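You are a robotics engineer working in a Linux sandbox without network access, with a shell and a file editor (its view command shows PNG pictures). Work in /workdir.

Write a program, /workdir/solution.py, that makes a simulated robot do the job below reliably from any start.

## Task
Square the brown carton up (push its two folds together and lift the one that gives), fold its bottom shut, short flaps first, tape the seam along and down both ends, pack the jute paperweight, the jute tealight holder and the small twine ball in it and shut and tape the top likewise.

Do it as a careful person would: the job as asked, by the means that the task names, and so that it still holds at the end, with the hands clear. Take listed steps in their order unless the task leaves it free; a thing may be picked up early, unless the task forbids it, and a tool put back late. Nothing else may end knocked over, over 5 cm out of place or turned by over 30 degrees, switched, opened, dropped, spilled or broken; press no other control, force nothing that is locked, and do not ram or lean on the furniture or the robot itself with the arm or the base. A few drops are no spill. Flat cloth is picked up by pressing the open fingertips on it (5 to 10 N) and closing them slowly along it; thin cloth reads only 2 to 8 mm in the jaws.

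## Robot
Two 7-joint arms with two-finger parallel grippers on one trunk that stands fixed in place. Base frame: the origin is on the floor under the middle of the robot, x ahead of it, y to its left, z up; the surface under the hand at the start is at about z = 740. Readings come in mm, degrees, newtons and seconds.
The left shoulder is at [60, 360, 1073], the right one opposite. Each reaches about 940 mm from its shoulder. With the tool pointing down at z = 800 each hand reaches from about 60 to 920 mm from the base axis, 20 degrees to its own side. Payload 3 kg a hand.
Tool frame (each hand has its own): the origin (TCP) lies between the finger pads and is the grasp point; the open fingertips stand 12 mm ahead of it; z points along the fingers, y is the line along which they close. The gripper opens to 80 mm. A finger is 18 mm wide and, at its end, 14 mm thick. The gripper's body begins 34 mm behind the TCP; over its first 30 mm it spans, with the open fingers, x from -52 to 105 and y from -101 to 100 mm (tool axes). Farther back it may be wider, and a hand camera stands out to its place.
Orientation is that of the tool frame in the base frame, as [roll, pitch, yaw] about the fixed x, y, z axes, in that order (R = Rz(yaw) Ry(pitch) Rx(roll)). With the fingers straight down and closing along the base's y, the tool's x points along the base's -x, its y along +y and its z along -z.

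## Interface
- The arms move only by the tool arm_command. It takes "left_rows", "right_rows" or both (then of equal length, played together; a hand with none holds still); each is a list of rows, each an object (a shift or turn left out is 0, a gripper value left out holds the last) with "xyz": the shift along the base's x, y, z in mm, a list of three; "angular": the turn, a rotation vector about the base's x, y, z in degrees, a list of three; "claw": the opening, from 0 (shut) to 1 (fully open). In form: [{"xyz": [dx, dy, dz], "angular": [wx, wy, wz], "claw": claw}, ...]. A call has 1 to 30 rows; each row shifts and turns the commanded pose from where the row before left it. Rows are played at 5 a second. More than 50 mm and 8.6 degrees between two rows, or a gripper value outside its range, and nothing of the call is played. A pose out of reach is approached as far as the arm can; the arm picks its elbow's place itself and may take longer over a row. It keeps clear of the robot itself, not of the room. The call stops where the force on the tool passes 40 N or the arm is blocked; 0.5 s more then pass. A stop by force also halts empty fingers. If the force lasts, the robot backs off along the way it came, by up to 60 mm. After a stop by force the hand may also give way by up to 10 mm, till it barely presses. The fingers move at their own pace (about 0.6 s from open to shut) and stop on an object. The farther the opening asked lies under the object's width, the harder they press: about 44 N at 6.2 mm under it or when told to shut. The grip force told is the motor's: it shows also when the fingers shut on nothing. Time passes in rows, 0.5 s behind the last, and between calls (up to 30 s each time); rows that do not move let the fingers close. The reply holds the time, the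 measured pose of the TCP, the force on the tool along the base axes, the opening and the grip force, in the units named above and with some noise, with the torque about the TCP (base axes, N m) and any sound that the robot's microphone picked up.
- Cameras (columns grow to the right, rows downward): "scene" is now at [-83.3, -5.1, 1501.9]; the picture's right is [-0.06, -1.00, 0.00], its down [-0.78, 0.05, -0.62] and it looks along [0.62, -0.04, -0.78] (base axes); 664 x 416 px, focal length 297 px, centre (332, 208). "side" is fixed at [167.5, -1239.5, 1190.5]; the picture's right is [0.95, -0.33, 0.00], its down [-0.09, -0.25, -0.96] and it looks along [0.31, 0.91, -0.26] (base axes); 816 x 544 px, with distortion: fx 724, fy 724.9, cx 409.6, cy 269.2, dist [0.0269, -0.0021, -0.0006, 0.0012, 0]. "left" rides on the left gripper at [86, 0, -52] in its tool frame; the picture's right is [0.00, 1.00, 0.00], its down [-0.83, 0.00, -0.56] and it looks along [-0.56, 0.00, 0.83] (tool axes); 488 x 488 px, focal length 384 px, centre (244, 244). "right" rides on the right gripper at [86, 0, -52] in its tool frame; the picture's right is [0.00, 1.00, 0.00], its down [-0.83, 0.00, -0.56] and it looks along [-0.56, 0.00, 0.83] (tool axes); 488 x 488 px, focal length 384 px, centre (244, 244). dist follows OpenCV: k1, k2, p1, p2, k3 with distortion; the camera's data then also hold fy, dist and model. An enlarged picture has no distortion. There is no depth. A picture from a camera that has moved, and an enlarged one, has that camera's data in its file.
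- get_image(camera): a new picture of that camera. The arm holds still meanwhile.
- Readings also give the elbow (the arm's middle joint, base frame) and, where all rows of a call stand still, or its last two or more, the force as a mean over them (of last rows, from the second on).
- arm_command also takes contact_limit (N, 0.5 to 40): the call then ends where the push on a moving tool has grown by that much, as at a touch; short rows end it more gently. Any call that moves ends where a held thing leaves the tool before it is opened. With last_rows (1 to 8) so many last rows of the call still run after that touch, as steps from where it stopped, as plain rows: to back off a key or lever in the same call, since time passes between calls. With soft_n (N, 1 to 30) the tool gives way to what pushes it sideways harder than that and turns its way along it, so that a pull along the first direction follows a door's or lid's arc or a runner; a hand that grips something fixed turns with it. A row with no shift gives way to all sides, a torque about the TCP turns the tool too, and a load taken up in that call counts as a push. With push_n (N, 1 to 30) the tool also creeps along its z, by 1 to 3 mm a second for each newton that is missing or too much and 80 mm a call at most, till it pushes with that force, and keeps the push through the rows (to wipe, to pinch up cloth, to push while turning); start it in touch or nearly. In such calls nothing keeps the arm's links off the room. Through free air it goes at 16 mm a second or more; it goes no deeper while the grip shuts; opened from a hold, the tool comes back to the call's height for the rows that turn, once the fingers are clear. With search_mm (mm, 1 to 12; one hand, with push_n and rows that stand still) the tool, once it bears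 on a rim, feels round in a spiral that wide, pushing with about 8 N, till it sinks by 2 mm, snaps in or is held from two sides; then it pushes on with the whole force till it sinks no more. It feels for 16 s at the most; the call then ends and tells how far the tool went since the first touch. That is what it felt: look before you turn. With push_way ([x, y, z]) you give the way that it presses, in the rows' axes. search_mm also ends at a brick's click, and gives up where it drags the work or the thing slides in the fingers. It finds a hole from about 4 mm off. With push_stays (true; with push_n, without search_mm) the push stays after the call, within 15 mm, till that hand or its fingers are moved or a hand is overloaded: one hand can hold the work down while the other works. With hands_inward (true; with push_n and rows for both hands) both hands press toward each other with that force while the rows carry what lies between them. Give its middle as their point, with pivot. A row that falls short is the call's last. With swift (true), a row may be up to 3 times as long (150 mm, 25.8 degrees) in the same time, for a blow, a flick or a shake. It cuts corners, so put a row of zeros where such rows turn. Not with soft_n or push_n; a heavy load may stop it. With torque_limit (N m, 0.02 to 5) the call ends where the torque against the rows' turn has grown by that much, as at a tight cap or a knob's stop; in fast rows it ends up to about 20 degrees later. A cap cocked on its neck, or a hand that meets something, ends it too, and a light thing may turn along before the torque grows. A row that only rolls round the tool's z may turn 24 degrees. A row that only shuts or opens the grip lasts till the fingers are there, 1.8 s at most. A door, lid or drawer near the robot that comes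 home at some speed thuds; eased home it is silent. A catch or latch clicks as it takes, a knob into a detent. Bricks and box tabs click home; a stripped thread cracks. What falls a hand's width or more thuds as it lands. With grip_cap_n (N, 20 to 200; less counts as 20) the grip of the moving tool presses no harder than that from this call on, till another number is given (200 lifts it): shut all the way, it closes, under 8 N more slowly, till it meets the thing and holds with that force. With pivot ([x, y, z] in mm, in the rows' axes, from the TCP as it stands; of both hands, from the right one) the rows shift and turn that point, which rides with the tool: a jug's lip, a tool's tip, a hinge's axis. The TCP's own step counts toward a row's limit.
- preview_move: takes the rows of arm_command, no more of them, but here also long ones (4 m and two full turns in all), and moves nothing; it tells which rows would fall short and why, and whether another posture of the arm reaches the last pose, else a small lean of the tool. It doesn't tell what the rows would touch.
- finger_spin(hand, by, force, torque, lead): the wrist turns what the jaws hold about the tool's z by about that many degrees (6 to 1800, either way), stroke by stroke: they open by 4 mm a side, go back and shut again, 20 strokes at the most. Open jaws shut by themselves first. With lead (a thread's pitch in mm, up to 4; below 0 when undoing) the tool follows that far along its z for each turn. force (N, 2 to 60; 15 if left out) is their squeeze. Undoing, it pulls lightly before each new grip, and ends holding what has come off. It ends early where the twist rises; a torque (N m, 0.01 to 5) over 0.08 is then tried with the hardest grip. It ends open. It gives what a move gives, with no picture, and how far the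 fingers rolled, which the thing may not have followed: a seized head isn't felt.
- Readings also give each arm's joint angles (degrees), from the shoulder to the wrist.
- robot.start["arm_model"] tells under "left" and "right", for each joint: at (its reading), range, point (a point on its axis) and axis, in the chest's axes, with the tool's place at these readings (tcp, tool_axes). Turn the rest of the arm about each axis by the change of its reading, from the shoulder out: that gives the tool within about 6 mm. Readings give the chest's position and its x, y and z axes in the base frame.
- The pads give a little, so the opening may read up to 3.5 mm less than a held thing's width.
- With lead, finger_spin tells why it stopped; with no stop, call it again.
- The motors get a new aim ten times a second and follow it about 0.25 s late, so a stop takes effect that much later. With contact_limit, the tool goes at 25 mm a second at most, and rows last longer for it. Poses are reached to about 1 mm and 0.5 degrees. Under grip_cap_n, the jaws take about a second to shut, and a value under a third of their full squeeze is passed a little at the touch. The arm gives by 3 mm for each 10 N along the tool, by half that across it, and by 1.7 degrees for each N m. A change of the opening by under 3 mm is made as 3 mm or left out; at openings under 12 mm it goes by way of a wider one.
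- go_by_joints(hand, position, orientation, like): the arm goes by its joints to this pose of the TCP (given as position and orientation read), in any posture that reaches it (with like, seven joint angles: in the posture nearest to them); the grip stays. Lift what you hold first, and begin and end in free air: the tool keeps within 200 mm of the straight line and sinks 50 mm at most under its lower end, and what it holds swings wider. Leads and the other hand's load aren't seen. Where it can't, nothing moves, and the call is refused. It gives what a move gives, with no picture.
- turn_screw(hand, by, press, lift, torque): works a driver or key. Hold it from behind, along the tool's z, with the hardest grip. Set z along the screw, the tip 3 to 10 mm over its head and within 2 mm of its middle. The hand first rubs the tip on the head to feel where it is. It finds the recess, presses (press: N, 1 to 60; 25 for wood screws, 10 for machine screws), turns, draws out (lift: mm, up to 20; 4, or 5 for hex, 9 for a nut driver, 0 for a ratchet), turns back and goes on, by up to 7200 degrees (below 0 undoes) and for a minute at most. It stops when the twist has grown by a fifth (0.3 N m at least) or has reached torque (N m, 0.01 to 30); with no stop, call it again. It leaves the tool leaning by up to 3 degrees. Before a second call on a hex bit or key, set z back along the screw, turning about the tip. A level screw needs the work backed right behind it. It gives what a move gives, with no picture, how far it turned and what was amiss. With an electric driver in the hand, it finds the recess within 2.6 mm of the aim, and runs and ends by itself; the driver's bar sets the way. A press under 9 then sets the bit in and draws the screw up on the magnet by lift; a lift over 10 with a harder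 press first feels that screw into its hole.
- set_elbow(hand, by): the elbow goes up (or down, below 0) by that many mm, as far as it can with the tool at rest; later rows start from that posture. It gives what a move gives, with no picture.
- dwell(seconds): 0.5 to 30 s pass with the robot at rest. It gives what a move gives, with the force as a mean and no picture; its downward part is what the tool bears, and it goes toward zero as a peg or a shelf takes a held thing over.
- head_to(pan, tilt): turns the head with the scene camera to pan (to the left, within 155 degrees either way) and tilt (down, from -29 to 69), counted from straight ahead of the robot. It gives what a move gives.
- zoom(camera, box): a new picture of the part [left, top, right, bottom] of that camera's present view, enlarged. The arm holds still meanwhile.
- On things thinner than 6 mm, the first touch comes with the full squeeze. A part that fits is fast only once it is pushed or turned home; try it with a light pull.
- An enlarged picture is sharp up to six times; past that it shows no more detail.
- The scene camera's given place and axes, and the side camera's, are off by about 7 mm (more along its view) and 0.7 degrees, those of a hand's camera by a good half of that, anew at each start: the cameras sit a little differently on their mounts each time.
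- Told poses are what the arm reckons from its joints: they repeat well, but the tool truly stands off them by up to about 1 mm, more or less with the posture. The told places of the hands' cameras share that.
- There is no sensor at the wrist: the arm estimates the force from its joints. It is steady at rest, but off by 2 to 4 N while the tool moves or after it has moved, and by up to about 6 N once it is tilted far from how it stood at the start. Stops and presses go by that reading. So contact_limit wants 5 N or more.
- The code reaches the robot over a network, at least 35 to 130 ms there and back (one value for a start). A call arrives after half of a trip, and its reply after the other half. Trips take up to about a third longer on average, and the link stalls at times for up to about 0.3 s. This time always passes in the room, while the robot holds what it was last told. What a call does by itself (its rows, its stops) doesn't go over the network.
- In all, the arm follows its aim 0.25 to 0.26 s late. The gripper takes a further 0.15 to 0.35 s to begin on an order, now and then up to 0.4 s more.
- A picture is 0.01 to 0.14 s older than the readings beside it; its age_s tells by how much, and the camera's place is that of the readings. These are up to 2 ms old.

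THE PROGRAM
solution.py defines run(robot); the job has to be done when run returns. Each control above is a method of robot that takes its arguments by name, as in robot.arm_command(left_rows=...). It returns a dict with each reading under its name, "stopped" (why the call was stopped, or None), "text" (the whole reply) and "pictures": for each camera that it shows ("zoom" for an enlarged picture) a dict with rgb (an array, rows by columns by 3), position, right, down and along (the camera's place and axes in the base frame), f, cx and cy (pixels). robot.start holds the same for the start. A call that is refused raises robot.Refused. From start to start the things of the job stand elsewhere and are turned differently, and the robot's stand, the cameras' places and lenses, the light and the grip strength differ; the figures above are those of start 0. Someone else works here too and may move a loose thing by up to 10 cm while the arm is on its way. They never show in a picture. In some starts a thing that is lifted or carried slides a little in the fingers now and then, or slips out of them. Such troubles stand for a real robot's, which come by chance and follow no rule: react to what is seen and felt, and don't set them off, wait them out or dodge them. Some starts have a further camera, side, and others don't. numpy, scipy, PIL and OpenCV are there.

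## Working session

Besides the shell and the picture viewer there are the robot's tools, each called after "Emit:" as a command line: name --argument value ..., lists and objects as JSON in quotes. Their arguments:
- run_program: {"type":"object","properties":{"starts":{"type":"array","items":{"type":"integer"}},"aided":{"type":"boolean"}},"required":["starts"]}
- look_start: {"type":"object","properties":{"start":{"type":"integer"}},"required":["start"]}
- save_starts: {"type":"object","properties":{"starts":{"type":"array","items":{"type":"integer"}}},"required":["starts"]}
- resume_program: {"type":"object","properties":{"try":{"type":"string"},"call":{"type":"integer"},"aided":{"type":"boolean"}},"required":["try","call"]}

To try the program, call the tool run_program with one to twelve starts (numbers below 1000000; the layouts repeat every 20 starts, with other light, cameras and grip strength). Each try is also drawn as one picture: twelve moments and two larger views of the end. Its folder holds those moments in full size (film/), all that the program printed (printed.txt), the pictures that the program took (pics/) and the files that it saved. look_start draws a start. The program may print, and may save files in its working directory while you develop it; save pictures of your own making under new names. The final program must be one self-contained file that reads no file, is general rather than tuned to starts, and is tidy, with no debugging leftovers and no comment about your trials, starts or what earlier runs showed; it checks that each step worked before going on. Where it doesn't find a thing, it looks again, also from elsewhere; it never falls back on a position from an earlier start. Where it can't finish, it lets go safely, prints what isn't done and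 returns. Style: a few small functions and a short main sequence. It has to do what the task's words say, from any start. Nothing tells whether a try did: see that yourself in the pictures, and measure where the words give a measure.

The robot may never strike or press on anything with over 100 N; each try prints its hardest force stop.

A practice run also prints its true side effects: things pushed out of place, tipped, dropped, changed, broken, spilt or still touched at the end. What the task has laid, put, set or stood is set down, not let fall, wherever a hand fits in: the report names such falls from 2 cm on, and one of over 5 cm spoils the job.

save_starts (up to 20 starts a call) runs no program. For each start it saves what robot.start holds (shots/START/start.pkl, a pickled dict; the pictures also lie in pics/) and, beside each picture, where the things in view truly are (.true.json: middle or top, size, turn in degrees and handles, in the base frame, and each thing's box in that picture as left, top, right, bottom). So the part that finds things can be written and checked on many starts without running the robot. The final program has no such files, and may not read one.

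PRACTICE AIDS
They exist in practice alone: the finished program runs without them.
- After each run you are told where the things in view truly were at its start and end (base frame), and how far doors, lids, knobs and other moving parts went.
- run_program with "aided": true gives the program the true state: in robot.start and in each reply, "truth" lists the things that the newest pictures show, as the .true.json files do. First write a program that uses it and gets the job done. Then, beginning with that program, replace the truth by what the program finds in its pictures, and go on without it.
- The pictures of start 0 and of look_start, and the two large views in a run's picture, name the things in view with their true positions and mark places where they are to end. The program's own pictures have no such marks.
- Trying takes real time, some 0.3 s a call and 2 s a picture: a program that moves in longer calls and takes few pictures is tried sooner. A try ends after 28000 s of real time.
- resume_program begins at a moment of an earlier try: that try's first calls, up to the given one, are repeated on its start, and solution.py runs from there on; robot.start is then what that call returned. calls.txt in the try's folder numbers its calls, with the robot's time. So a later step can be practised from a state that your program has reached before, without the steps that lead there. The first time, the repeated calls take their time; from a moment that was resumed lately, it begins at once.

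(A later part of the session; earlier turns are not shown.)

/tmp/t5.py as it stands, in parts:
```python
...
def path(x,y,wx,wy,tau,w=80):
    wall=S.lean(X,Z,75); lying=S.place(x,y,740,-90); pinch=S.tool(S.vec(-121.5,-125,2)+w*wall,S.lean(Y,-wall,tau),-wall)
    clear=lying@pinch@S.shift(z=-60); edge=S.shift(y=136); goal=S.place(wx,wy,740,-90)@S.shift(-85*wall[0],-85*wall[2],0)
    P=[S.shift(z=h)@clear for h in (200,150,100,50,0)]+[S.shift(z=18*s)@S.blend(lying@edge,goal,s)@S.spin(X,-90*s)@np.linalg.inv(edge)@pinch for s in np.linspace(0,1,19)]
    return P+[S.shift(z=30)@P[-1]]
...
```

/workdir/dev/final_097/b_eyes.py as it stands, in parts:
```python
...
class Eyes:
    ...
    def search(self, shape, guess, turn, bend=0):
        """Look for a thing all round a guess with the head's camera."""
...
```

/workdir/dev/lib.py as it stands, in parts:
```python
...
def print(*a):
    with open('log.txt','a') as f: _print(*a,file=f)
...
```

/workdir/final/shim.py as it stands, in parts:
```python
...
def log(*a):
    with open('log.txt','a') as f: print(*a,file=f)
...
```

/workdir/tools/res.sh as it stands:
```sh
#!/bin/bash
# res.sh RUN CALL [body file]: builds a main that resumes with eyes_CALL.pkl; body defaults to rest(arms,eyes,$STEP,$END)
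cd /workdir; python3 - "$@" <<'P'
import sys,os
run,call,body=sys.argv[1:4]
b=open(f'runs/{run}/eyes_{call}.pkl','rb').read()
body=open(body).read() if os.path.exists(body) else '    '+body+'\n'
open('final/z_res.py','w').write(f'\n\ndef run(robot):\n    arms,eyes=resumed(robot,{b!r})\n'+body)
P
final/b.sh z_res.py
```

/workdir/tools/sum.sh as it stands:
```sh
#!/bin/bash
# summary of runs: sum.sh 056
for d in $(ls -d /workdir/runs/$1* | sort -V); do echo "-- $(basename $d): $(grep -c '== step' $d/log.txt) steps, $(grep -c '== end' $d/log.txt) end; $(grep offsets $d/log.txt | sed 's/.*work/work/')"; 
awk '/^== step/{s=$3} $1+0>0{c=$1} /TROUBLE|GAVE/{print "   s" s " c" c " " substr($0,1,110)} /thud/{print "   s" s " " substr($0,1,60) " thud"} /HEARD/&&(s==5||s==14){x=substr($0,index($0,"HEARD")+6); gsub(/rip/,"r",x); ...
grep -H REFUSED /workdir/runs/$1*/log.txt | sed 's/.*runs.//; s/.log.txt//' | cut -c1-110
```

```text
truly, at the start (base frame, mm): brown carton middle [484.0, -201.0, 742.0], turned -85.0 degrees; jute paperweight middle [631.0, 126.0, 765.0], turned -72.0 degrees; brown carton inside top [439.0, -205.0, 828.0], turned -85.0 degrees; jute tealight holder middle [536.0, 95.0, 769.0], turned -72.0 degrees; small twine ball middle [726.0, 157.0, 770.0], turned -72.0 degrees; brown carton back wall middle [497.0, -371.0, 752.0], turned to 178.0 degrees (shut 90.0, open 0.0); brown carton back top flap middle [591.0, -363.0, 752.0], turned to 0.0 degrees (shut 90.0, open 0.0); brown carton back bottom flap middle [404.0, -378.0, 752.0], turned to 0.0 degrees (shut 90.0, open 0.0); project board middle [631.0, 126.0, 744.0], turned -72.0 degrees; brown carton left wall middle [481.0, -166.0, 749.0], turned to 2.0 degrees (shut 90.0, open 0.0); brown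 carton front top flap middle [577.0, -194.0, 742.0], turned to 0.0 degrees (shut 90.0, open 0.0); brown carton front bottom flap middle [390.0, -209.0, 742.0], turned to 0.0 degrees (shut 90.0, open 0.0); brown carton left top flap middle [571.0, -159.0, 749.0], turned to 0.0 degrees (shut 90.0, open 0.0); brown carton left bottom flap middle [391.0, -173.0, 749.0], turned to 0.0 degrees (shut 90.0, open 0.0); red tape gun middle [565.0, -576.0, 769.0], turned -2.0 degrees; carton leaflet middle [873.0, -270.0, 873.0], turned -89.0 degrees
truly, at the end (base frame, mm): brown carton middle [533.0, -221.0, 792.0], turned -92.0 degrees; jute paperweight middle [471.0, -128.0, 764.0], turned 0.0 degrees; brown carton inside top [447.0, -218.0, 748.0], turned -92.0 degrees; jute tealight holder middle [466.0, -291.0, 767.0], turned -46.0 degrees; small twine ball middle [465.0, -213.0, 764.0], turned -56.0 degrees; red tape gun middle [567.0, -577.0, 769.0], turned -2.0 degrees; brown carton right wall middle [442.0, -342.0, 792.0], turned to 88.2 degrees (shut 90.0, open 0.0); brown carton right top flap middle [443.0, -299.0, 839.0], turned to 90.0 degrees (shut 90.0, open 0.0); brown carton front top flap middle [490.0, -219.0, 843.0], turned to 90.1 degrees (shut 90.0, open 0.0); brown carton back top flap middle [403.0, -222.0, 843.0], turned to 90.3 degrees (shut 90.0, open 0.0)
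truly, parts that move: brown carton back wall turns from 90 (shut) to 0 (open) degrees: 178 at the start, 55 to 178 on the way, 91.8 at the end; brown carton back top flap turns from 90 (shut) to 0 (open) degrees: 0 at the start, -5.1 to 90.3 on the way, 90.3 at the end; brown carton back bottom flap turns from 90 (shut) to 0 (open) degrees: 0 at the start, -1.4 to 90.3 on the way, 90 at the end; brown carton left wall turns from 90 (shut) to 0 (open) degrees: 2 at the start, 2 to 125 on the way, 88.2 at the end; brown carton front top flap turns from 90 (shut) to 0 (open) degrees: 0 at the start, 0 to 90.2 on the way, 90.1 at the end; brown carton front bottom flap turns from 90 (shut) to 0 (open) degrees: 0 at the start, 0 to 90.3 on the way, 90 at the end; brown carton left top flap turns from 90 (shut) to 0 (open) degrees: 0 at the start, -1.2 to 121.4 on the way, 90 at the end; brown carton left bottom flap turns from 90 (shut) to 0 (open) degrees: 0 at the start, -4.1 to 120.1 on the way, 89.7 at the end

start 158: the program ran to its end; ended at 1156 s after 614 calls; force stops 1, the hardest at 40 N; side effects: none; picture: runs/098_start158/film.png
truly, at the start (base frame, mm): brown carton middle [503.0, -152.0, 742.0], turned -88.0 degrees; jute paperweight middle [526.0, 142.0, 765.0], turned 110.0 degrees; brown carton inside top [459.0, -153.0, 828.0], turned -88.0 degrees; jute tealight holder middle [620.0, 176.0, 769.0], turned 110.0 degrees; small twine ball middle [432.0, 107.0, 770.0], turned 110.0 degrees; brown carton back top flap middle [602.0, -319.0, 752.0], turned to 0.0 degrees (shut 90.0, open 0.0); brown carton back wall middle [508.0, -321.0, 752.0], turned to 178.0 degrees (shut 90.0, open 0.0); carton leaflet middle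 [779.0, -210.0, 873.0], turned -88.0 degrees; brown carton back bottom flap middle [414.0, -324.0, 752.0], turned to 0.0 degrees (shut 90.0, open 0.0); red tape gun middle [477.0, -538.0, 769.0], turned 17.0 degrees; project board middle [526.0, 142.0, 744.0], turned 110.0 degrees; brown carton front top flap middle [597.0, -149.0, 742.0], turned to 0.0 degrees (shut 90.0, open 0.0); brown carton left top flap middle [592.0, -114.0, 749.0], turned to 0.0 degrees (shut 90.0, open 0.0); brown carton left wall middle [502.0, -116.0, 749.0], turned to 2.0 degrees (shut 90.0, open 0.0); brown carton front bottom flap middle [409.0, -154.0, 742.0], turned to 0.0 degrees (shut 90.0, open 0.0); brown carton left bottom flap middle [412.0, -119.0, 749.0], turned to 0.0 degrees (shut 90.0, open 0.0)
truly, at the end (base frame, mm): brown carton middle [477.0, -237.0, 792.0], turned -89.0 degrees; jute paperweight middle [407.0, -148.0, 764.0], turned -177.0 degrees; brown carton inside top [390.0, -239.0, 748.0], turned -89.0 degrees; small twine ball middle [411.0, -234.0, 764.0], turned 146.0 degrees; red tape gun middle [477.0, -539.0, 769.0], turned 17.0 degrees; brown carton right top flap middle [390.0, -320.0, 839.0], turned to 90.0 degrees (shut 90.0, open 0.0); brown carton right wall middle [392.0, -363.0, 792.0], turned to 88.2 degrees (shut 90.0, open 0.0); brown carton front top flap middle [434.0, -238.0, 843.0], turned to 90.2 degrees (shut 90.0, open 0.0); brown carton back top flap middle [346.0, -245.0, 843.0], turned to 90.3 degrees (shut 90.0, open 0.0); brown carton back wall middle [303.0, -246.0, 792.0], turned to 91.8 degrees (shut 90.0, open 0.0); lining kit tray middle [610.0, 658.0, 758.0], turned -90.0 degrees; brown carton front bottom flap middle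 [434.0, -238.0, 742.0], turned to 90.0 degrees (shut 90.0, open 0.0); brown carton back bottom flap middle [346.0, -245.0, 742.0], turned to 90.0 degrees (shut 90.0, open 0.0); brown carton left top flap middle [390.0, -163.0, 839.0], turned to 90.0 degrees (shut 90.0, open 0.0)
truly, parts that move: brown carton back top flap turns from 90 (shut) to 0 (open) degrees: 0 at the start, -3 to 90.3 on the way, 90.3 at the end; brown carton back wall turns from 90 (shut) to 0 (open) degrees: 178 at the start, 54.6 to 178 on the way, 91.8 at the end; brown carton back bottom flap turns from 90 (shut) to 0 (open) degrees: 0 at the start, -0.1 to 90.3 on the way, 90 at the end; brown carton front top flap turns from 90 (shut) to 0 (open) degrees: 0 at the start, -0.2 to 90.3 on the way, 90.2 at the end; brown carton left top flap turns from 90 (shut) to 0 (open) degrees: 0 at the start, -0.7 to 121.8 on the way, 90 at the end; brown carton left wall turns from 90 (shut) to 0 (open) degrees: 2 at the start, 2 to 125.4 on the way, 88.2 at the end; brown carton front bottom flap turns from 90 (shut) to 0 (open) degrees: 0 at the start, -0.5 to 90.3 on the way, 90 at the end; brown carton left bottom flap turns from 90 (shut) to 0 (open) degrees: 0 at the start, -3.9 to 124 on the way, 89.7 at the end
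Trouble: the arm was stopped (stopped in row 8 (left hand): the held thing left the tool; the commanded pose is now the measured one).

start 159: the program ran to its end; ended at 1133 s after 578 calls; force stops 0; side effects: none; picture: runs/098_start159/film.png
truly, at the start (base frame, mm): jute paperweight middle [667.0, 205.0, 765.0], turned 102.0 degrees; brown carton inside top [517.0, -75.0, 828.0], turned -95.0 degrees; jute tealight holder middle [765.0, 226.0, 769.0], turned 102.0 degrees; small twine ball middle [569.0, 184.0, 770.0], turned 102.0 degrees; brown carton back bottom flap middle [454.0, -241.0, 752.0], turned to 0.0 degrees (shut 90.0, open 0.0); brown carton back wall middle [548.0, -248.0, 752.0], turned to 178.0 degrees (shut 90.0, open 0.0); brown carton right bottom flap middle [455.0, -276.0, 745.0], turned to -0.0 degrees (shut 90.0, open 0.0); brown carton right wall middle [545.0, -283.0, 745.0], turned to 2.0 degrees (shut 90.0, open 0.0); brown carton front bottom flap middle [468.0, -71.0, 742.0], turned to 0.0 degrees (shut 90.0, open 0.0); brown carton left bottom flap middle [475.0, -37.0, 749.0], turned to 0.0 degrees (shut 90.0, open 0.0); brown carton left wall middle [564.0, -44.0, 749.0], turned to 2.0 degrees (shut 90.0, open 0.0); brown carton back top flap middle [641.0, -256.0, 752.0], turned to 0.0 degrees (shut 90.0, open 0.0); brown carton right top flap middle [635.0, -290.0, 745.0], turned to -0.0 degrees (shut 90.0, open 0.0); brown carton front top flap middle [655.0, -86.0, 742.0], turned to 0.0 degrees (shut 90.0, open 0.0); brown carton left top flap middle [654.0, -51.0, 749.0], turned to 0.0 degrees (shut 90.0, open 0.0); project board middle [667.0, 205.0, 744.0], turned 102.0 degrees
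truly, at the end (base frame, mm): brown carton middle [488.0, -187.0, 792.0], turned -89.0 degrees; jute paperweight middle [419.0, -97.0, 764.0], turned -177.0 degrees; brown carton inside top [402.0, -189.0, 748.0], turned -89.0 degrees; jute tealight holder middle [427.0, -260.0, 767.0], turned 112.0 degrees; small twine ball middle [422.0, -181.0, 764.0], turned 123.0 degrees; red tape gun middle [546.0, -555.0, 769.0], turned 4.0 degrees; brown carton right wall middle [404.0, -313.0, 792.0], turned to 88.2 degrees (shut 90.0, open 0.0); brown carton right top flap middle [402.0, -270.0, 839.0], turned to 90.0 degrees (shut 90.0, open 0.0); brown carton front top flap middle [445.0, -188.0, 843.0], turned to 90.2 degrees (shut 90.0, open 0.0); brown carton right bottom flap middle [402.0, -270.0, 745.0], turned to 89.7 degrees (shut 90.0, open 0.0); brown carton back top flap middle [358.0, -195.0, 843.0], turned to 90.3 degrees (shut 90.0, open 0.0)
truly, parts that move: brown carton back bottom flap turns from 90 (shut) to 0 (open) degrees: 0 at the start, -1.7 to 90.3 on the way, 90 at the end; brown carton back wall turns from 90 (shut) to 0 (open) degrees: 178 at the start, 49.2 to 178 on the way, 91.8 at the end; brown carton right bottom flap turns from 90 (shut) to 0 (open) degrees: -0 at the start, -0 to 123.1 on the way, 89.7 at the end; brown carton right wall turns from 90 (shut) to 0 (open) degrees: 2 at the start, 2 to 130.8 on the way, 88.2 at the end; brown carton front bottom flap turns from 90 (shut) to 0 (open) degrees: 0 at the start, -1.6 to 90.3 on the way, 90 at the end; brown carton left bottom flap turns from 90 (shut) to 0 (open) degrees: 0 at the start, -3.6 to 123.1 on the way, 89.7 at the end; brown carton left wall turns from 90 (shut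) to 0 (open) degrees: 2 at the start, 2 to 130.8 on the way, 88.2 at the end; brown carton back top flap turns from 90 (shut) to 0 (open) degrees: 0 at the start, -3 to 90.3 on the way, 90.3 at the end

start 160: the program ran to its end; ended at 1144 s after 608 calls; force stops 0; side effects: none; picture: runs/098_start160/film.png
truly, at the start (base frame, mm): brown carton middle [547.0, -151.0, 742.0], turned -83.0 degrees; jute paperweight middle [496.0, 182.0, 765.0], turned 20.0 degrees; brown carton inside top [503.0, -156.0, 828.0], turned -83.0 degrees; jute tealight holder middle [530.0, 88.0, 769.0], turned 20.0 degrees; small twine ball middle [462.0, 276.0, 770.0], turned 20.0 degrees; project board middle [496.0, 182.0, 744.0], turned 20.0 degrees; brown carton front bottom flap middle [454.0, -162.0, 742.0], turned to 0.0 degrees (shut 90.0, open 0.0); brown carton back bottom flap middle [474.0, -330.0, 752.0], turned to 0.0 degrees (shut 90.0, open 0.0); brown carton left bottom flap middle [454.0, -126.0, 749.0], turned to 0.0 degrees (shut 90.0, open 0.0); brown carton back wall middle [568.0, -319.0, 752.0], turned to 178.0 degrees (shut 90.0, open 0.0); brown carton left wall middle [543.0, -116.0, 749.0], turned to 2.0 degrees (shut 90.0, open 0.0); brown carton right bottom flap middle [482.0, -365.0, 745.0], turned to -0.0 degrees (shut 90.0, open 0.0); brown carton right wall middle [572.0, -354.0, 745.0], turned to 2.0 degrees (shut 90.0, open 0.0); brown carton front top flap middle [640.0, -139.0, 742.0], turned to 0.0 degrees (shut 90.0, open 0.0); brown carton back top flap middle [661.0, -308.0, 752.0], turned to 0.0 degrees (shut 90.0, open 0.0); brown carton left top flap middle [632.0, -105.0, 749.0], turned to 0.0 degrees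 (shut 90.0, open 0.0)
truly, at the end (base frame, mm): brown carton middle [477.0, -189.0, 792.0], turned -91.0 degrees; jute paperweight middle [414.0, -96.0, 764.0], turned 0.0 degrees; brown carton inside top [390.0, -188.0, 748.0], turned -91.0 degrees; jute tealight holder middle [411.0, -259.0, 767.0], turned 47.0 degrees; small twine ball middle [411.0, -179.0, 764.0], turned 31.0 degrees; red tape gun middle [482.0, -568.0, 769.0], turned 0.0 degrees; brown carton right wall middle [388.0, -310.0, 792.0], turned to 89.4 degrees (shut 90.0, open 0.0); brown carton right top flap middle [389.0, -267.0, 839.0], turned to 90.0 degrees (shut 90.0, open 0.0); brown carton right bottom flap middle [389.0, -267.0, 745.0], turned to 89.7 degrees (shut 90.0, open 0.0); brown carton front top flap middle [434.0, -188.0, 843.0], turned to 90.2 degrees (shut 90.0, open 0.0); brown carton back top flap middle [346.0, -189.0, 843.0], turned to 90.3 degrees (shut 90.0, open 0.0); lining kit tray middle [610.0, 708.0, 758.0], turned -90.0 degrees
truly, parts that move: brown carton front bottom flap turns from 90 (shut) to 0 (open) degrees: 0 at the start, -2.1 to 90.3 on the way, 90 at the end; brown carton back bottom flap turns from 90 (shut) to 0 (open) degrees: 0 at the start, -0.2 to 90.3 on the way, 90 at the end; brown carton left bottom flap turns from 90 (shut) to 0 (open) degrees: 0 at the start, -4.1 to 129.1 on the way, 89.7 at the end; brown carton back wall turns from 90 (shut) to 0 (open) degrees: 178 at the start, 49.5 to 178 on the way, 90.6 at the end; brown carton left wall turns from 90 (shut) to 0 (open) degrees: 2 at the start, 2 to 130.5 on the way, 89.4 at the end; brown carton right bottom flap turns from 90 (shut) to 0 (open) degrees: -0 at the start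, -0.1 to 121.7 on the way, 89.7 at the end; brown carton right wall turns from 90 (shut) to 0 (open) degrees: 2 at the start, 2 to 130.5 on the way, 89.4 at the end; brown carton front top flap turns from 90 (shut) to 0 (open) degrees: 0 at the start, 0 to 90.3 on the way, 90.2 at the end

start 168: the program ran to its end; ended at 1278 s after 674 calls; force stops 1, the hardest at 40 N; side effects: none; picture: runs/098_start168/film.png
truly, at the start (base frame, mm): brown carton middle [660.0, -217.0, 742.0], turned -61.0 degrees; jute paperweight middle [751.0, 112.0, 765.0], turned 35.0 degrees; brown carton inside top [621.0, -238.0, 828.0], turned -61.0 degrees; jute tealight holder middle [809.0, 31.0, 769.0], turned 35.0 degrees; small twine ball middle [693.0, 194.0, 770.0], turned 35.0 degrees; brown carton front bottom flap middle [578.0, -262.0, 742.0], turned to 0.0 degrees (shut 90.0, open 0.0); brown carton left bottom flap middle [564.0, -229.0, 749.0], turned to 0.0 degrees (shut 90.0, open 0.0); brown carton back bottom flap middle [660.0, -411.0, 752.0], turned to 0.0 degrees (shut 90.0, open 0.0); brown carton left wall middle [643.0, -186.0, 749.0], turned to 2.0 degrees (shut 90.0, open 0.0); brown carton back wall middle [742.0, -366.0, 752.0], turned to 178.0 degrees (shut 90.0, open 0.0); brown carton right bottom flap middle [680.0, -440.0, 745.0], turned to -0.0 degrees (shut 90.0, open 0.0); brown carton left top flap middle [722.0, -143.0, 749.0], turned to 0.0 degrees (shut 90.0, open 0.0); brown carton front top flap middle [743.0, -171.0, 742.0], turned to 0.0 degrees (shut 90.0, open 0.0); project board middle [751.0, 112.0, 744.0], turned 35.0 degrees; brown carton back top flap middle [824.0, -320.0, 752.0], turned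 to 0.0 degrees (shut 90.0, open 0.0); brown carton right top flap middle [838.0, -353.0, 745.0], turned to -0.0 degrees (shut 90.0, open 0.0)
truly, at the end (base frame, mm): brown carton middle [674.0, -133.0, 792.0], turned -90.0 degrees; jute paperweight middle [608.0, -48.0, 763.0], turned 1.0 degrees; brown carton inside top [587.0, -132.0, 748.0], turned -90.0 degrees; jute tealight holder middle [587.0, -221.0, 767.0], turned 55.0 degrees; small twine ball middle [606.0, -124.0, 764.0], turned 75.0 degrees; red tape gun middle [721.0, -595.0, 769.0], turned 20.0 degrees
truly, parts that move: brown carton front bottom flap turns from 90 (shut) to 0 (open) degrees: 0 at the start, 0 to 90.3 on the way, 90 at the end; brown carton left bottom flap turns from 90 (shut) to 0 (open) degrees: 0 at the start, -4.2 to 121.9 on the way, 89.7 at the end; brown carton back bottom flap turns from 90 (shut) to 0 (open) degrees: 0 at the start, -1.4 to 90.2 on the way, 90 at the end; brown carton left wall turns from 90 (shut) to 0 (open) degrees: 2 at the start, 2 to 125.2 on the way, 88.3 at the end; brown carton back wall turns from 90 (shut) to 0 (open) degrees: 178 at the start, 54.8 to 178 on the way, 91.7 at the end; brown carton right bottom flap turns from 90 (shut) to 0 (open) degrees: -0 at the start, -0 to 122.6 on the way, 89.7 at the end; brown carton left top flap turns from 90 (shut) to 0 (open) degrees: 0 at the start, -1.2 to 122.7 on the way, 90 at the end; brown carton front top flap turns from 90 (shut) to 0 (open) degrees: 0 at the start, 0 to 90.3 on the way, 90.2 at the end
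Trouble: the small twine ball was missed.

start 170: the program ran to its end; ended at 1239 s after 661 calls; force stops 0; side effects: none; picture: runs/098_start170/film.png
truly, at the start (base frame, mm): brown carton middle [678.0, -224.0, 742.0], turned -71.0 degrees; jute paperweight middle [644.0, 161.0, 765.0], turned -171.0 degrees; brown carton inside top [636.0, -238.0, 828.0], turned -71.0 degrees; jute tealight holder middle [628.0, 260.0, 769.0], turned -171.0 degrees; small twine ball middle [660.0, 63.0, 770.0], turned -171.0 degrees; project board middle [644.0, 161.0, 744.0], turned -171.0 degrees; brown carton back bottom flap middle [643.0, -415.0, 752.0], turned to 0.0 degrees (shut 90.0, open 0.0); brown carton front bottom flap middle [589.0, -254.0, 742.0], turned to 0.0 degrees (shut 90.0, open 0.0); brown carton left bottom flap middle [582.0, -219.0, 749.0], turned to 0.0 degrees (shut 90.0, open 0.0); brown carton right bottom flap middle [658.0, -447.0, 745.0], turned to -0.0 degrees (shut 90.0, open 0.0); brown carton back wall middle [732.0, -385.0, 752.0], turned to 178.0 degrees (shut 90.0, open 0.0); brown carton left wall middle [667.0, -191.0, 749.0], turned to 2.0 degrees (shut 90.0, open 0.0); red tape gun middle [702.0, -570.0, 769.0], turned -10.0 degrees; brown carton back top flap middle [821.0, -355.0, 752.0], turned to 0.0 degrees (shut 90.0, open 0.0); brown carton front top flap middle [767.0, -194.0, 742.0], turned to 0.0 degrees (shut 90.0, open 0.0); brown carton left top flap middle [752.0, -162.0, 749.0], turned to 0.0 degrees (shut 90.0, open 0.0)
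truly, at the end (base frame, mm): brown carton middle [628.0, -145.0, 792.0], turned -90.0 degrees; jute paperweight middle [564.0, -54.0, 764.0], turned -179.0 degrees; brown carton inside top [541.0, -145.0, 748.0], turned -90.0 degrees; jute tealight holder middle [561.0, -221.0, 767.0], turned -162.0 degrees; small twine ball middle [559.0, -138.0, 764.0], turned -144.0 degrees; red tape gun middle [704.0, -570.0, 769.0], turned -10.0 degrees; brown carton right top flap middle [540.0, -226.0, 839.0], turned to 90.0 degrees (shut 90.0, open 0.0)
truly, parts that move: brown carton back bottom flap turns from 90 (shut) to 0 (open) degrees: 0 at the start, -1.6 to 90.2 on the way, 90 at the end; brown carton front bottom flap turns from 90 (shut) to 0 (open) degrees: 0 at the start, 0 to 90.3 on the way, 90 at the end; brown carton left bottom flap turns from 90 (shut) to 0 (open) degrees: 0 at the start, -3.6 to 121.6 on the way, 89.7 at the end; brown carton right bottom flap turns from 90 (shut) to 0 (open) degrees: -0 at the start, -0.2 to 123.6 on the way, 89.7 at the end; brown carton back wall turns from 90 (shut) to 0 (open) degrees: 178 at the start, 49.7 to 178 on the way, 91.7 at the end; brown carton left wall turns from 90 (shut) to 0 (open) degrees: 2 at the start, 2 to 130.3 on the way, 88.3 at the end; brown carton back top flap turns from 90 (shut) to 0 (open) degrees: 0 at the start, -5 to 90.3 on the way, 90.3 at the end; brown carton front top flap turns from 90 (shut) to 0 (open) degrees: 0 at the start, -0.4 to 90.3 on the way, 90.2 at the end
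```

```bash
cd /workdir; tools/sum.sh 098; grep -H "MOVED" runs/098*/log.txt | grep -v "paperweight.*76[34]\.\]" | sed 's/runs.098_start//; s/.log.txt: *MOVED//' | awk '!/ 76[347]\.\] yaw/' | cut -c1-120 | head -50
```

```text
-- 098_start153: 16 steps, 1 end; work [ 453.9 -202.3] flat [ 458.9 -265.1]
   g25.6 <9.0> r <19.0> r r <9.3> rrrrr r <7.2> r S <6.7> r <18.2> r r r <6.7> rrrrr r <10.9> r S
    min44 min56 min55
-- 098_start154: 16 steps, 1 end; work [ 402.8 -171.7] flat [ 455.  -170.6]
   s12 c438 TROUBLE the small twine ball was missed
   g32.2 <8.9> r <17.8> r r <9.8> rrrrrr r <11.3> r S <6.4> r <15.1> r r <8.5> rrrr r <9.0> r S
    min49 min61 min63
-- 098_start155: 16 steps, 1 end; work [ 385.  -181.1] flat [ 390.  -215.5]
   s2 c136 TROUBLE the left bottom flap was missed
   s5 292 put_gun_back:943 arm R[384 -438 1208] F[3 4 0] w0.0 | rw thud
   s10 422 pack:1095 arm L[429 19 987] F[2 0 0] w33.2 | pap[404 -97 thud
   s10 c422 TROUBLE the arm was stopped (stopped in row 13 (left hand): the held thing left the tool; the commanded pose i
   g42.0 <6.8> r <13.6> r r <9.5> rrrrrr r <10.7> r S thudST <7.1> r <16.3> r r <10.8> rrrrrr r <11.3> r S
    min40 min54 min53
-- 098_start156: 16 steps, 1 end; work [ 385. -170.] flat [ 395. -234.]
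   s12 c450 TROUBLE the small twine ball was missed
   g41.7 <6.5> r <15.6> r r <8.0> rrrr r <7.1> r S <7.2> r <16.4> r r <7.9> rrrrr r <8.6> r S
    min40 min57 min51
-- 098_start157: 16 steps, 1 end; work [ 449.  -199.4] flat [ 459.  -280.4]
   g42.0 <10.2> r <17.6> r r <9.4> rrrrr r <10.5> r S <7.5> r <12.4> r r <8.1> rrrrrr r <10.9> r S
    min40 min58 min52
-- 098_start158: 16 steps, 1 end; work [ 385.  -220.4] flat [ 375.  -230.2]
   s8 386 pack:1095 arm L[506 118 987] F[-2 3 1] w36.8 | rw=88 C[4 thud
   s8 c386 TROUBLE the arm was stopped (stopped in row 8 (left hand): the held thing left the tool; the commanded pose is
   g30.3 <6.3> r <18.6> r r <8.2> rrrrr r <8.5> r S <6.9> r <17.1> r r <7.7> rrrrrr r <12.0> r S
    min49 min60 min57
-- 098_start159: 16 steps, 1 end; work [ 404.8 -172.9] flat [ 455.  -162.9]
   g28.0 <8.9> r <23.2> r r <5.8> rrrrr r <4.0> r S <6.4> r <19.2> r r <4.8> rrrrr r <7.7> r S
    min59 min55 min60
-- 098_start160: 16 steps, 1 end; work [ 385. -170.] flat [ 455.  -236.5]
   g32.9 <6.6> r <17.9> r r <5.4> rrrr r <7.9> r S <7.0> r <17.9> r r <6.1> rrrrr r <9.3> r S
    min52 min54 min56
-- 098_start168: 16 steps, 1 end; work [ 586.8 -150. ] flat [ 569.8 -291.4]
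   s12 c462 TROUBLE the small twine ball was missed
   g26.0 <6.2> r <16.5> r r <7.5> rrrrr r <15.4> r S <6.6> r <18.2> r r <7.4> rrrrr r <15.1> rSr S
    min45 min57 min60
-- 098_start170: 16 steps, 1 end; work [ 541.5 -150. ] flat [ 518.5 -296.6]
   g19.8 <5.7> r <29.8> r r <5.1> rrrr r <16.7> r S <6.6> r <18.5> r r <5.9> rrrrr r <10.4> rSr S
    min48 min58 min54
-- 098_start205: 16 steps, 1 end; work [ 584.4 -165.2] flat [ 567.4 -291.2]
   g30.6 <5.7> r <17.0> r r <7.4> rrrrrr r <16.1> r S <6.2> r <17.2> r r <6.8> rrrrrr r <9.8> r S
    min41 min59 min61
-- 098_start206: 16 steps, 1 end; work [ 385.  -269.6] flat [ 375.  -282.1]
   g44.9 <5.8> r <17.9> r r <9.1> rrrrrr r <8.1> r r S <6.6> r <15.2> r r <9.3> rrrr r <11.2> r S
    min48 min57 min61
098_start159:554 REFUSED go_by_joints left [ 350.  600. 1080.] (it found no way there; nothing moved)
098_start206:307 REFUSED go_by_joints left [ 350.  600. 1080.] (it found no way there; nothing moved)
153 jute tealight holder [ 478. -226.  766.] [ 479. -252.  768.] yaw 150
154 jute tealight holder [ 422. -196.  766.] [ 423. -222.  766.] yaw 87
154 small twine ball [481. 270. 770.] [557. 270. 770.] yaw 108
155 red tape gun [ 387. -380.  934.] [ 241. -528.  769.] yaw -27
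155 red tape gun [ 449. -530.  774.] [ 448. -531.  769.] yaw 1
155 jute tealight holder [588. 165. 769.] [492.  31. 760.] yaw 83
155 jute tealight holder [ 406. -204.  766.] [ 407. -230.  768.] yaw 139
156 red tape gun [ 390. -447. 1187.] [ 458. -606.  769.] yaw -3
156 jute tealight holder [ 407. -192.  766.] [ 408. -217.  766.] yaw 138
156 small twine ball [535.  96. 770.] [608. 160. 770.] yaw 160
157 jute tealight holder [ 470. -224.  766.] [ 470. -248.  766.] yaw -46
158 jute paperweight [522. 141. 765.] [519. 136. 765.] yaw 112
158 jute tealight holder [ 412. -244.  766.] [ 415. -269.  766.] yaw 130
159 jute tealight holder [ 425. -194.  766.] [ 426. -219.  766.] yaw 113
160 red tape gun [ 386. -373.  915.] [ 365. -438.  827.] yaw -47
160 red tape gun [ 498. -664.  830.] [ 462. -665.  789.] yaw 28
160 red tape gun [ 462. -665.  789.] [ 481. -696.  769.] yaw 30
160 red tape gun [ 482. -567.  773.] [ 481. -568.  769.] yaw 0
160 jute tealight holder [ 410. -191.  766.] [ 411. -216.  766.] yaw 49
168 jute tealight holder [ 608. -172.  773.] [ 598. -169.  766.] yaw 57
168 small twine ball [693. 194. 770.] [734. 153. 770.] yaw 59
170 jute tealight holder [ 565. -174.  766.] [ 565. -200.  768.] yaw -160
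170 small twine ball [ 577. -165.  764.] [ 559. -138.  765.] yaw -144
```

```bash
cd /workdir; grep -n "grip " runs/098_start206/log.txt; grep -n -B3 -A1 "MOVED" runs/098_start206/log.txt | head -20 | cut -c1-170; echo; grep -n "fit tape gun" runs/098_start205/log.txt | awk '$5>0.6' | cut -c1-120
```

```text
465:   grip -5 0 10 [0. 0.]
501:   grip -5 0 10 [0. 0.]
536:   grip -5 0 10 [0. 0.]
478-396 pack:1106 arm L[408 -270 1008] F[3 -2 -2] w62.1 | rw=88 pap[409 -252 762] C[474 -268 792] y-91 t90
479-== step 9 at call 396
480-397 push_aside:1113 arm L[408 -271 817] F[4 -1 0] w0.0 | rw=88 pap[409 -252 762] C[474 -268 792] y-91 t90
481:   MOVED jute paperweight [ 409. -252.  762.] [ 409. -227.  764.] yaw 1
482-398 push_aside:1114 arm L[408 -269 775] F[1 -3 1] w0.0 | rw=88 pap[409 -227 764] C[475 -270 792] y-91 t90
483:   MOVED jute paperweight [ 409. -227.  764.] [ 408. -185.  764.] yaw 2
484-399 push_aside:1116 arm L[409 -269 775] F[2 -3 1] w79.8 | rw=88 pap[408 -185 764] C[475 -270 792] y-91 t90
--
516-424 pack:1106 arm L[410 -273 1009] F[2 -4 -1] w61.5 | rw=88 pap[409 -190 764] tea[409 -292 766] C[475 -276 792] y-91 t90
517-== step 11 at call 424
518-425 push_aside:1113 arm L[409 -273 818] F[2 -2 2] w0.0 | rw=88 pap[409 -190 764] tea[409 -292 766] C[475 -276 792] y-91 t90
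519:   MOVED jute paperweight [ 409. -190.  764.] [ 410. -195.  764.] yaw 2
520:   MOVED jute tealight holder [ 409. -292.  766.] [ 412. -320.  767.] yaw 39
521-426 push_aside:1114 arm L[409 -274 776] F[5 -2 0] w0.0 | rw=88 pap[410 -195 764] tea[412 -320 767] C[477 -280 792] y-91 t90
522:   MOVED jute tealight holder [ 412. -320.  767.] [ 414. -361.  767.] yaw 43
523-427 push_aside:1116 arm L[409 -274 776] F[6 -2 -1] w79.5 | rw=88 pap[410 -192 764] tea[414 -361 767] C[477 -280 792] y-91 t90

14:   fit tape gun 0.90 [ 715. -604.  770.   -1.    0.] err 
61:   fit tape gun 0.81 [ 723. -639.  770.   -1.    0.] err 
62:   fit tape gun 0.61 [ 727. -639.  770.   -1.    0.] err 
69:   fit tape gun 0.74 [ 722. -641.  769.   -1.    0.] err [ 0.3 -0.3 -1.8  0.1  0. ]
302:   fit tape gun 0.83 [ 723. -639.  770.   -1.    0.] err 
303:   fit tape gun 0.64 [ 727. -638.  770.   -0.    0.] err 
310:   fit tape gun 0.75 [ 722. -641.  769.   -1.    0.] err [ 0.  -0.2 -1.6  0.1  0. ]
422:   fit tape gun 0.82 [ 723. -638.  770.   -1.    0.] err 
423:   fit tape gun 0.64 [ 727. -638.  770.   -1.    0.] err 
430:   fit tape gun 0.76 [ 721. -640.  770.   -1.    0.] err [-0.7 -0.1 -0.9 -0.3  0. ]
674:   fit tape gun 0.82 [ 723. -638.  770.   -1.    0.] err 
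675:   fit tape gun 0.63 [ 726. -637.  770.   -1.    0.] err 
682:   fit tape gun 0.76 [ 722. -640.  769.   -1.    0.] err [-0.5 -0.1 -1.7 -0.3  0. ]
793:   fit tape gun 0.82 [ 725. -639.  770.   -1.    0.] err 
794:   fit tape gun 0.63 [ 729. -639.  770.   -0.    0.] err 
801:   fit tape gun 0.74 [ 723. -641.  769.   -1.    0.] err [-0.7 -1.2 -1.5  0.5  0. ]
```

```bash
cd /workdir; grep "== step" runs/098_start206/log.txt | tr '\n' ';'; echo; grep "== step 15" runs/098_start205/log.txt; sed -n '385,412p' runs/097_start206/calls.txt | awk '{printf "%s %s; ", $1,$4}'; c=$(grep "== step 8 " runs/098_start206/log.txt | awk '{print $6}'); tools/res.sh 098_start206 $c 'rest(arms,eyes,8,13)'
```

```text
== step 0 at call 1;== step 1 at call 52;== step 2 at call 137;== step 3 at call 181;== step 4 at call 196;== step 5 at call 238;== step 6 at call 325;== step 7 at call 331;== step 8 at call 366;== step 9 at call 396;== step 10 at call 401;== step 11 at call 424;== step 12 at call 429;== step 13 at call 448;== step 14 at call 490;== step 15 at call 575;
== step 15 at call 636
385 arm_command; 386 dwell; 387 get_image; 388 arm_command; 389 arm_command; 390 dwell; 391 arm_command; 392 arm_command; 393 arm_command; 394 go_by_joints; 395 arm_command; 396 dwell; 397 arm_command; 398 arm_command; 399 arm_command; 400 go_by_joints; 401 arm_command; 402 arm_command; 403 dwell; 404 get_image; 405 arm_command; 406 dwell; 407 get_image; 408 arm_command; 409 arm_command; 410 dwell; 411 arm_command; 412 arm_command; 
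```

Emit:
resume_program --try "097_start206" --call 401 --aided true

```text
start 206: the program ran to its end; ended at 896 s after 85 calls; force stops 0; side effects: none; picture: runs/099_start206/film.png
truly, at the start (base frame, mm): jute paperweight middle [419.0, 121.0, 765.0], turned -8.0 degrees; brown carton inside top [364.0, -214.0, 828.0], turned -67.0 degrees; jute tealight holder middle [405.0, 22.0, 769.0], turned -8.0 degrees; small twine ball middle [433.0, 220.0, 770.0], turned -8.0 degrees; brown carton back wall middle [473.0, -352.0, 752.0], turned to 178.0 degrees (shut 90.0, open 0.0); brown carton back top flap middle [559.0, -314.0, 752.0], turned to 0.0 degrees (shut 90.0, open 0.0); brown carton right wall middle [487.0, -384.0, 745.0], turned to 2.0 degrees (shut 90.0, open 0.0); brown carton right top flap middle [569.0, -348.0, 745.0], turned to -0.0 degrees (shut 90.0, open 0.0); brown carton back bottom flap middle [386.0, -389.0, 752.0], turned to 0.0 degrees (shut 90.0, open 0.0); brown carton right bottom flap middle [404.0, -420.0, 745.0], turned to -0.0 degrees (shut 90.0, open 0.0); brown carton front top flap middle [491.0, -159.0, 742.0], turned to 0.0 degrees (shut 90.0, open 0.0); red tape gun middle [511.0, -570.0, 769.0], turned 11.0 degrees; brown carton left wall middle [391.0, -164.0, 749.0], turned to 2.0 degrees (shut 90.0, open 0.0); brown carton left top flap middle [474.0, -128.0, 749.0], turned to 0.0 degrees (shut 90.0, open 0.0); project board middle [419.0, 121.0, 744.0], turned -8.0 degrees; brown carton front bottom flap middle [319.0, -233.0, 742.0], turned to 0.0 degrees (shut 90.0, open 0.0)
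truly, at the end (base frame, mm): brown carton middle [477.0, -274.0, 792.0], turned -90.0 degrees; jute paperweight middle [413.0, -190.0, 764.0], turned 2.0 degrees; brown carton inside top [390.0, -273.0, 748.0], turned -90.0 degrees; jute tealight holder middle [415.0, -358.0, 767.0], turned 36.0 degrees; small twine ball middle [408.0, -266.0, 765.0], turned 14.0 degrees; brown carton front top flap middle [476.0, -274.0, 886.0], turned to 1.4 degrees (shut 90.0, open 0.0); brown carton back top flap middle [304.0, -279.0, 886.0], turned to 0.7 degrees (shut 90.0, open 0.0); brown carton left top flap middle [391.0, -154.0, 882.0], turned to -1.2 degrees (shut 90.0, open 0.0); brown carton right top flap middle [390.0, -399.0, 882.0], turned to -1.4 degrees (shut 90.0, open 0.0); brown carton back wall middle [304.0, -279.0, 792.0], turned to 92.2 degrees (shut 90.0, open 0.0); brown carton left wall middle [391.0, -155.0, 792.0], turned to 87.8 degrees (shut 90.0, open 0.0); brown carton right wall middle [389.0, -398.0, 792.0], turned to 87.8 degrees (shut 90.0, open 0.0); brown carton front bottom flap middle [434.0, -274.0, 742.0], turned to 90.1 degrees (shut 90.0, open 0.0); brown carton back bottom flap middle [347.0, -279.0, 742.0], turned to 90.1 degrees (shut 90.0, open 0.0); brown carton left bottom flap middle [392.0, -198.0, 746.0], turned to 89.8 degrees (shut 90.0, open 0.0); brown carton right bottom flap middle [388.0, -355.0, 746.0], turned to 89.8 degrees (shut 90.0, open 0.0)
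truly, parts that move: brown carton back wall turns from 90 (shut) to 0 (open) degrees: 178 at the start, 50.6 to 178 on the way, 92.2 at the end; brown carton back top flap turns from 90 (shut) to 0 (open) degrees: 0 at the start, 0 to 1.3 on the way, 0.7 at the end; brown carton right wall turns from 90 (shut) to 0 (open) degrees: 2 at the start, 2 to 129.4 on the way, 87.8 at the end; brown carton right top flap turns from 90 (shut) to 0 (open) degrees: -0 at the start, -1.8 to -0 on the way, -1.4 at the end; brown carton back bottom flap turns from 90 (shut) to 0 (open) degrees: 0 at the start, 0 to 90.2 on the way, 90.1 at the end; brown carton right bottom flap turns from 90 (shut) to 0 (open) degrees: -0 at the start, -0.5 to 124 on the way, 89.8 at the end; brown carton front top flap turns from 90 (shut) to 0 (open) degrees: 0 at the start, 0 to 1.6 on the way, 1.4 at the end; brown carton left wall turns from 90 (shut) to 0 (open) degrees: 2 at the start, 2 to 129.4 on the way, 87.8 at the end
```

```bash
cd /workdir; grep -v "look:\|view:\|park\|open_box" runs/099_start206/log.txt | sed 's/ | .*C\[/ C[/' | head -32 | cut -c1-150; sed -n '636,642p' runs/097_start205/calls.txt | awk '{printf "%s %s; ", $1,$4}'; tools/res.sh 098_start205 636 'rest(arms,eyes,15,16)'
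```

```text
1 resumed:1223 dwe L[351 600 1080] F[2 -3 -2] w79.5 R[351 -600 1079] F[-1 -1 -4] w80.1 | rw=88
== step 8 at call 1
   slant left 12 24
   fit open carton 0.67 [ 389. -270.  844.  -89.   90.] err [ 0.4 -0.5  0.5  1.4  2.2]
   fit jute tealight holder 0.92 [426.  45. 749. -34.   0.] err [ 1.5 -1.  -0.3  0.   0. ]
   fit jute tealight holder 0.95 [424.  46. 751. -34.   0.] err [0.  0.  1.6 0.  0. ]
   fit small twine ball 0.50 [435. 223. 744. -34.   0.] err [ 1.9  3.1 -5.   0.   0. ]
   fit small twine ball 0.53 [435. 220. 744. -34.   0.] err [ 2.  -0.2 -5.   0.   0. ]
   fit jute paperweight 0.70 [419. 121. 749.  -7.   0.] err [-0.4  0.1  0.4  0.8  0. ]
   grip -5 -15 2 [0. 5.]
20 pack:1090 arm L[419 126 907] F[2 -3 1] w79.5 | rw=88
21 pack:1091 arm L[419 126 777] F[3 -3 -1] w79.5 | rw=88
22 pack:1092 arm L[419 126 777] F[3 -3 -1] w56.7 | rw=88
23 pack:1095 arm L[411 -270 988] F[2 -2 1] w56.7 | rw=88
24 pack:1096 dwe L[411 -269 989] F[1 -3 1] w56.7 R[350 -600 1080] F[0 0 -3] w80.1 | rw=88
25 pack:1097 arm L[410 -249 784] F[1 -4 -2] w56.7 | rw=88 pap[412 -249 772]
26 pack:1098 arm L[410 -249 781] F[2 -4 -2] w56.7 | rw=88 pap[412 -249 769]
27 pack:1098 arm L[410 -249 779] F[2 -3 0] w56.7 | rw=88 pap[412 -249 766]
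28 pack:1098 arm L[410 -249 776] F[3 -3 -1] w56.7 | rw=88 pap[412 -249 764]
29 pack:1098 arm L[410 -249 776] F[3 -1 3] w56.7 | rw=88 pap[412 -249 764]
   pressed 11.3 g 24.7 T [28 47 30]
30 pack:1105 arm L[410 -250 776] F[3 -4 0] w61.8 | rw=88 pap[412 -250 762]
31 pack:1106 arm L[410 -268 1008] F[5 -2 1] w61.8 | rw=88 pap[412 -249 762]
== step 9 at call 31
32 push_aside:1113 arm L[411 -269 817] F[2 -4 -1] w0.0 | rw=88 pap[412 -249 762]
   MOVED jute paperweight [ 412. -249.  762.] [ 413. -225.  764.] yaw 1
33 push_aside:1114 arm L[410 -268 775] F[1 -3 0] w0.0 | rw=88 pap[413 -225 764]
   MOVED jute paperweight [ 413. -225.  764.] [ 412. -183.  764.] yaw 2
34 push_aside:1116 arm L[410 -267 775] F[2 -3 -1] w79.8 | rw=88 pap[412 -183 764]
35 push_aside:1118 arm L[410 -267 775] F[2 -3 -1] w60.0 | rw=88 pap[412 -183 764]
36 push_aside:1119 arm L[410 -269 1007] F[3 -4 0] w60.0 | rw=88 pap[412 -183 764]
== step 10 at call 36
636 dwell; 637 get_image; 638 arm_command; 639 go_by_joints; 640 arm_command; 641 arm_command; 642 dwell; 
```

Emit:
resume_program --try "097_start205" --call 640 --aided true

```text
start 205: the program ran to its end; ended at 1313 s after 30 calls; force stops 0; side effects: none; picture: runs/100_start205/film.png
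truly, at the start (base frame, mm): jute paperweight middle [703.0, 113.0, 765.0], turned -158.0 degrees; brown carton inside top [592.0, -210.0, 828.0], turned -89.0 degrees; jute tealight holder middle [666.0, 206.0, 769.0], turned -158.0 degrees; small twine ball middle [741.0, 21.0, 770.0], turned -158.0 degrees; brown carton back bottom flap middle [546.0, -381.0, 752.0], turned to 0.0 degrees (shut 90.0, open 0.0); brown carton right bottom flap middle [550.0, -416.0, 745.0], turned to -0.0 degrees (shut 90.0, open 0.0); brown carton back wall middle [640.0, -379.0, 752.0], turned to 178.0 degrees (shut 90.0, open 0.0); brown carton front bottom flap middle [543.0, -211.0, 742.0], turned to 0.0 degrees (shut 90.0, open 0.0); brown carton right wall middle [640.0, -414.0, 745.0], turned to 2.0 degrees (shut 90.0, open 0.0); brown carton left bottom flap middle [546.0, -176.0, 749.0], turned to 0.0 degrees (shut 90.0, open 0.0); brown carton left wall middle [636.0, -174.0, 749.0], turned to 2.0 degrees (shut 90.0, open 0.0); brown carton back top flap middle [733.0, -377.0, 752.0], turned to 0.0 degrees (shut 90.0, open 0.0); brown carton right top flap middle [730.0, -413.0, 745.0], turned to -0.0 degrees (shut 90.0, open 0.0); project board middle [703.0, 113.0, 744.0], turned -158.0 degrees; brown carton front top flap middle [730.0, -208.0, 742.0], turned to 0.0 degrees (shut 90.0, open 0.0); brown carton left top flap middle [726.0, -173.0, 749.0], turned to 0.0 degrees (shut 90.0, open 0.0)
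truly, at the end (base frame, mm): jute paperweight middle [606.0, -70.0, 764.0], turned -179.0 degrees; brown carton inside top [583.0, -161.0, 748.0], turned -90.0 degrees; jute tealight holder middle [607.0, -236.0, 767.0], turned -135.0 degrees; small twine ball middle [599.0, -156.0, 764.0], turned -137.0 degrees; red tape gun middle [772.0, -624.0, 769.0], turned -1.0 degrees; brown carton right wall middle [582.0, -285.0, 792.0], turned to 88.2 degrees (shut 90.0, open 0.0); brown carton right top flap middle [581.0, -242.0, 839.0], turned to 90.0 degrees (shut 90.0, open 0.0)
truly, parts that move: brown carton back bottom flap turns from 90 (shut) to 0 (open) degrees: 0 at the start, -1.3 to 90.3 on the way, 90 at the end; brown carton right bottom flap turns from 90 (shut) to 0 (open) degrees: -0 at the start, -0.4 to 121.2 on the way, 89.7 at the end; brown carton back wall turns from 90 (shut) to 0 (open) degrees: 178 at the start, 48.2 to 178 on the way, 91.8 at the end; brown carton front bottom flap turns from 90 (shut) to 0 (open) degrees: 0 at the start, 0 to 90.3 on the way, 90 at the end; brown carton right wall turns from 90 (shut) to 0 (open) degrees: 2 at the start, 2 to 131.8 on the way, 88.2 at the end; brown carton left bottom flap turns from 90 (shut) to 0 (open) degrees: 0 at the start, -3.2 to 126.9 on the way, 89.7 at the end; brown carton left wall turns from 90 (shut) to 0 (open) degrees: 2 at the start, 2 to 131.8 on the way, 88.2 at the end; brown carton back top flap turns from 90 (shut) to 0 (open) degrees: 0 at the start, -7.4 to 90.3 on the way, 90.2 at the end
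```

```bash
cd /workdir; grep -c . runs/100_start205/log.txt; grep "TROUBLE\|MOVED\|drag_gun" runs/100_start205/log.txt | cut -c1-110; cat > /tmp/slips.py <<'E'
import glob,re,os
n=0
for d in sorted(glob.glob('/workdir/runs/0[789]*')):
    f=d+'/log.txt'
    if not os.path.exists(f): continue
    L=open(f).read().split('\n'); txt='\n'.join(L)
    if '== step 0' not in txt or '== step 14' not in txt or 'practice' in txt or 'PLANT' in txt or 'DROP' in txt: continue
    n+=1; step=0; held=False; prev=''
    for i,l in enumerate(L):
        if l.startswith('== step'): step=int(l.split()[2]); held=False
        m=re.search(r' R\[([^\]]*)\] F\[[^\]]*\] w([\d.]+)',l)
        if m and step in(5,14):
            w=float(m[2])
            if held and w<15:
                fits=[x for x in L[i:] if 'fit tape gun' in x and 'err [' in x]
                rec=sorted({x.split()[1].split(':')[0] for x in L[i:i+260] if re.match(r'\d+ (topple_gun|right_gun|drag_gun)',x)})
                print(d[14:],'s%d'%step,l.split()[1].split(':')[0],m[1],'|',re.search(r'\[[^\]]*\]',fits[0])[0][:12] if fits else None,rec,'END' if '== end' in txt else 'FAIL')
            held=19<w<25 and ('grasp' in l or held)
print(n)
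E
python3 /tmp/slips.py
```

```text
56
19 drag_gun:845 arm R[653 -640 778] F[5 -3 -1] w22.4 | rw=88 pap[606 -70 764] tea[607 -236 767] twi[599 -156 7
073_start27 s14 put_gun_back 454 -546 936 | [ 454. -693. ['drag_gun'] END
073_start42 s5 roll 390 -383 1216 | [ 243. -549. ['drag_gun'] END
074_start29 s14 roll 513 -469 1132 | [ 777. -396. ['drag_gun', 'right_gun'] END
074_start44 s5 roll 536 -570 998 | [ 569. -683. ['drag_gun'] END
078_start63 s5 tape 459 -647 923 | [ 446. -702. ['drag_gun'] END
078_start68 s14 roll 635 -579 955 | [ 717. -661. ['drag_gun'] END
083_start94 s14 put_gun_back 504 -496 934 | [ 512. -632. ['drag_gun'] END
088_start115 s14 put_gun_back 465 -546 936 | [ 468. -694. ['drag_gun'] END
088_start86 s14 roll 404 -576 1126 | [ 209. -544. ['drag_gun'] END
094_start134 s14 tape 557 -496 896 | [ 534. -543. ['drag_gun'] END
096_start137 s14 roll 546 -572 987 | [ 537. -628. ['drag_gun', 'right_gun', 'topple_gun'] END
096_start137 s14 tape 563 -594 874 | [ 540. -607. ['drag_gun', 'right_gun', 'topple_gun'] END
096_start137 s14 put_gun_back 578 -589 933 | [ 570. -715. ['drag_gun', 'right_gun', 'topple_gun'] END
098_start156 s5 put_gun_back 412 -601 800 | [ 416. -620. [] END
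89
```

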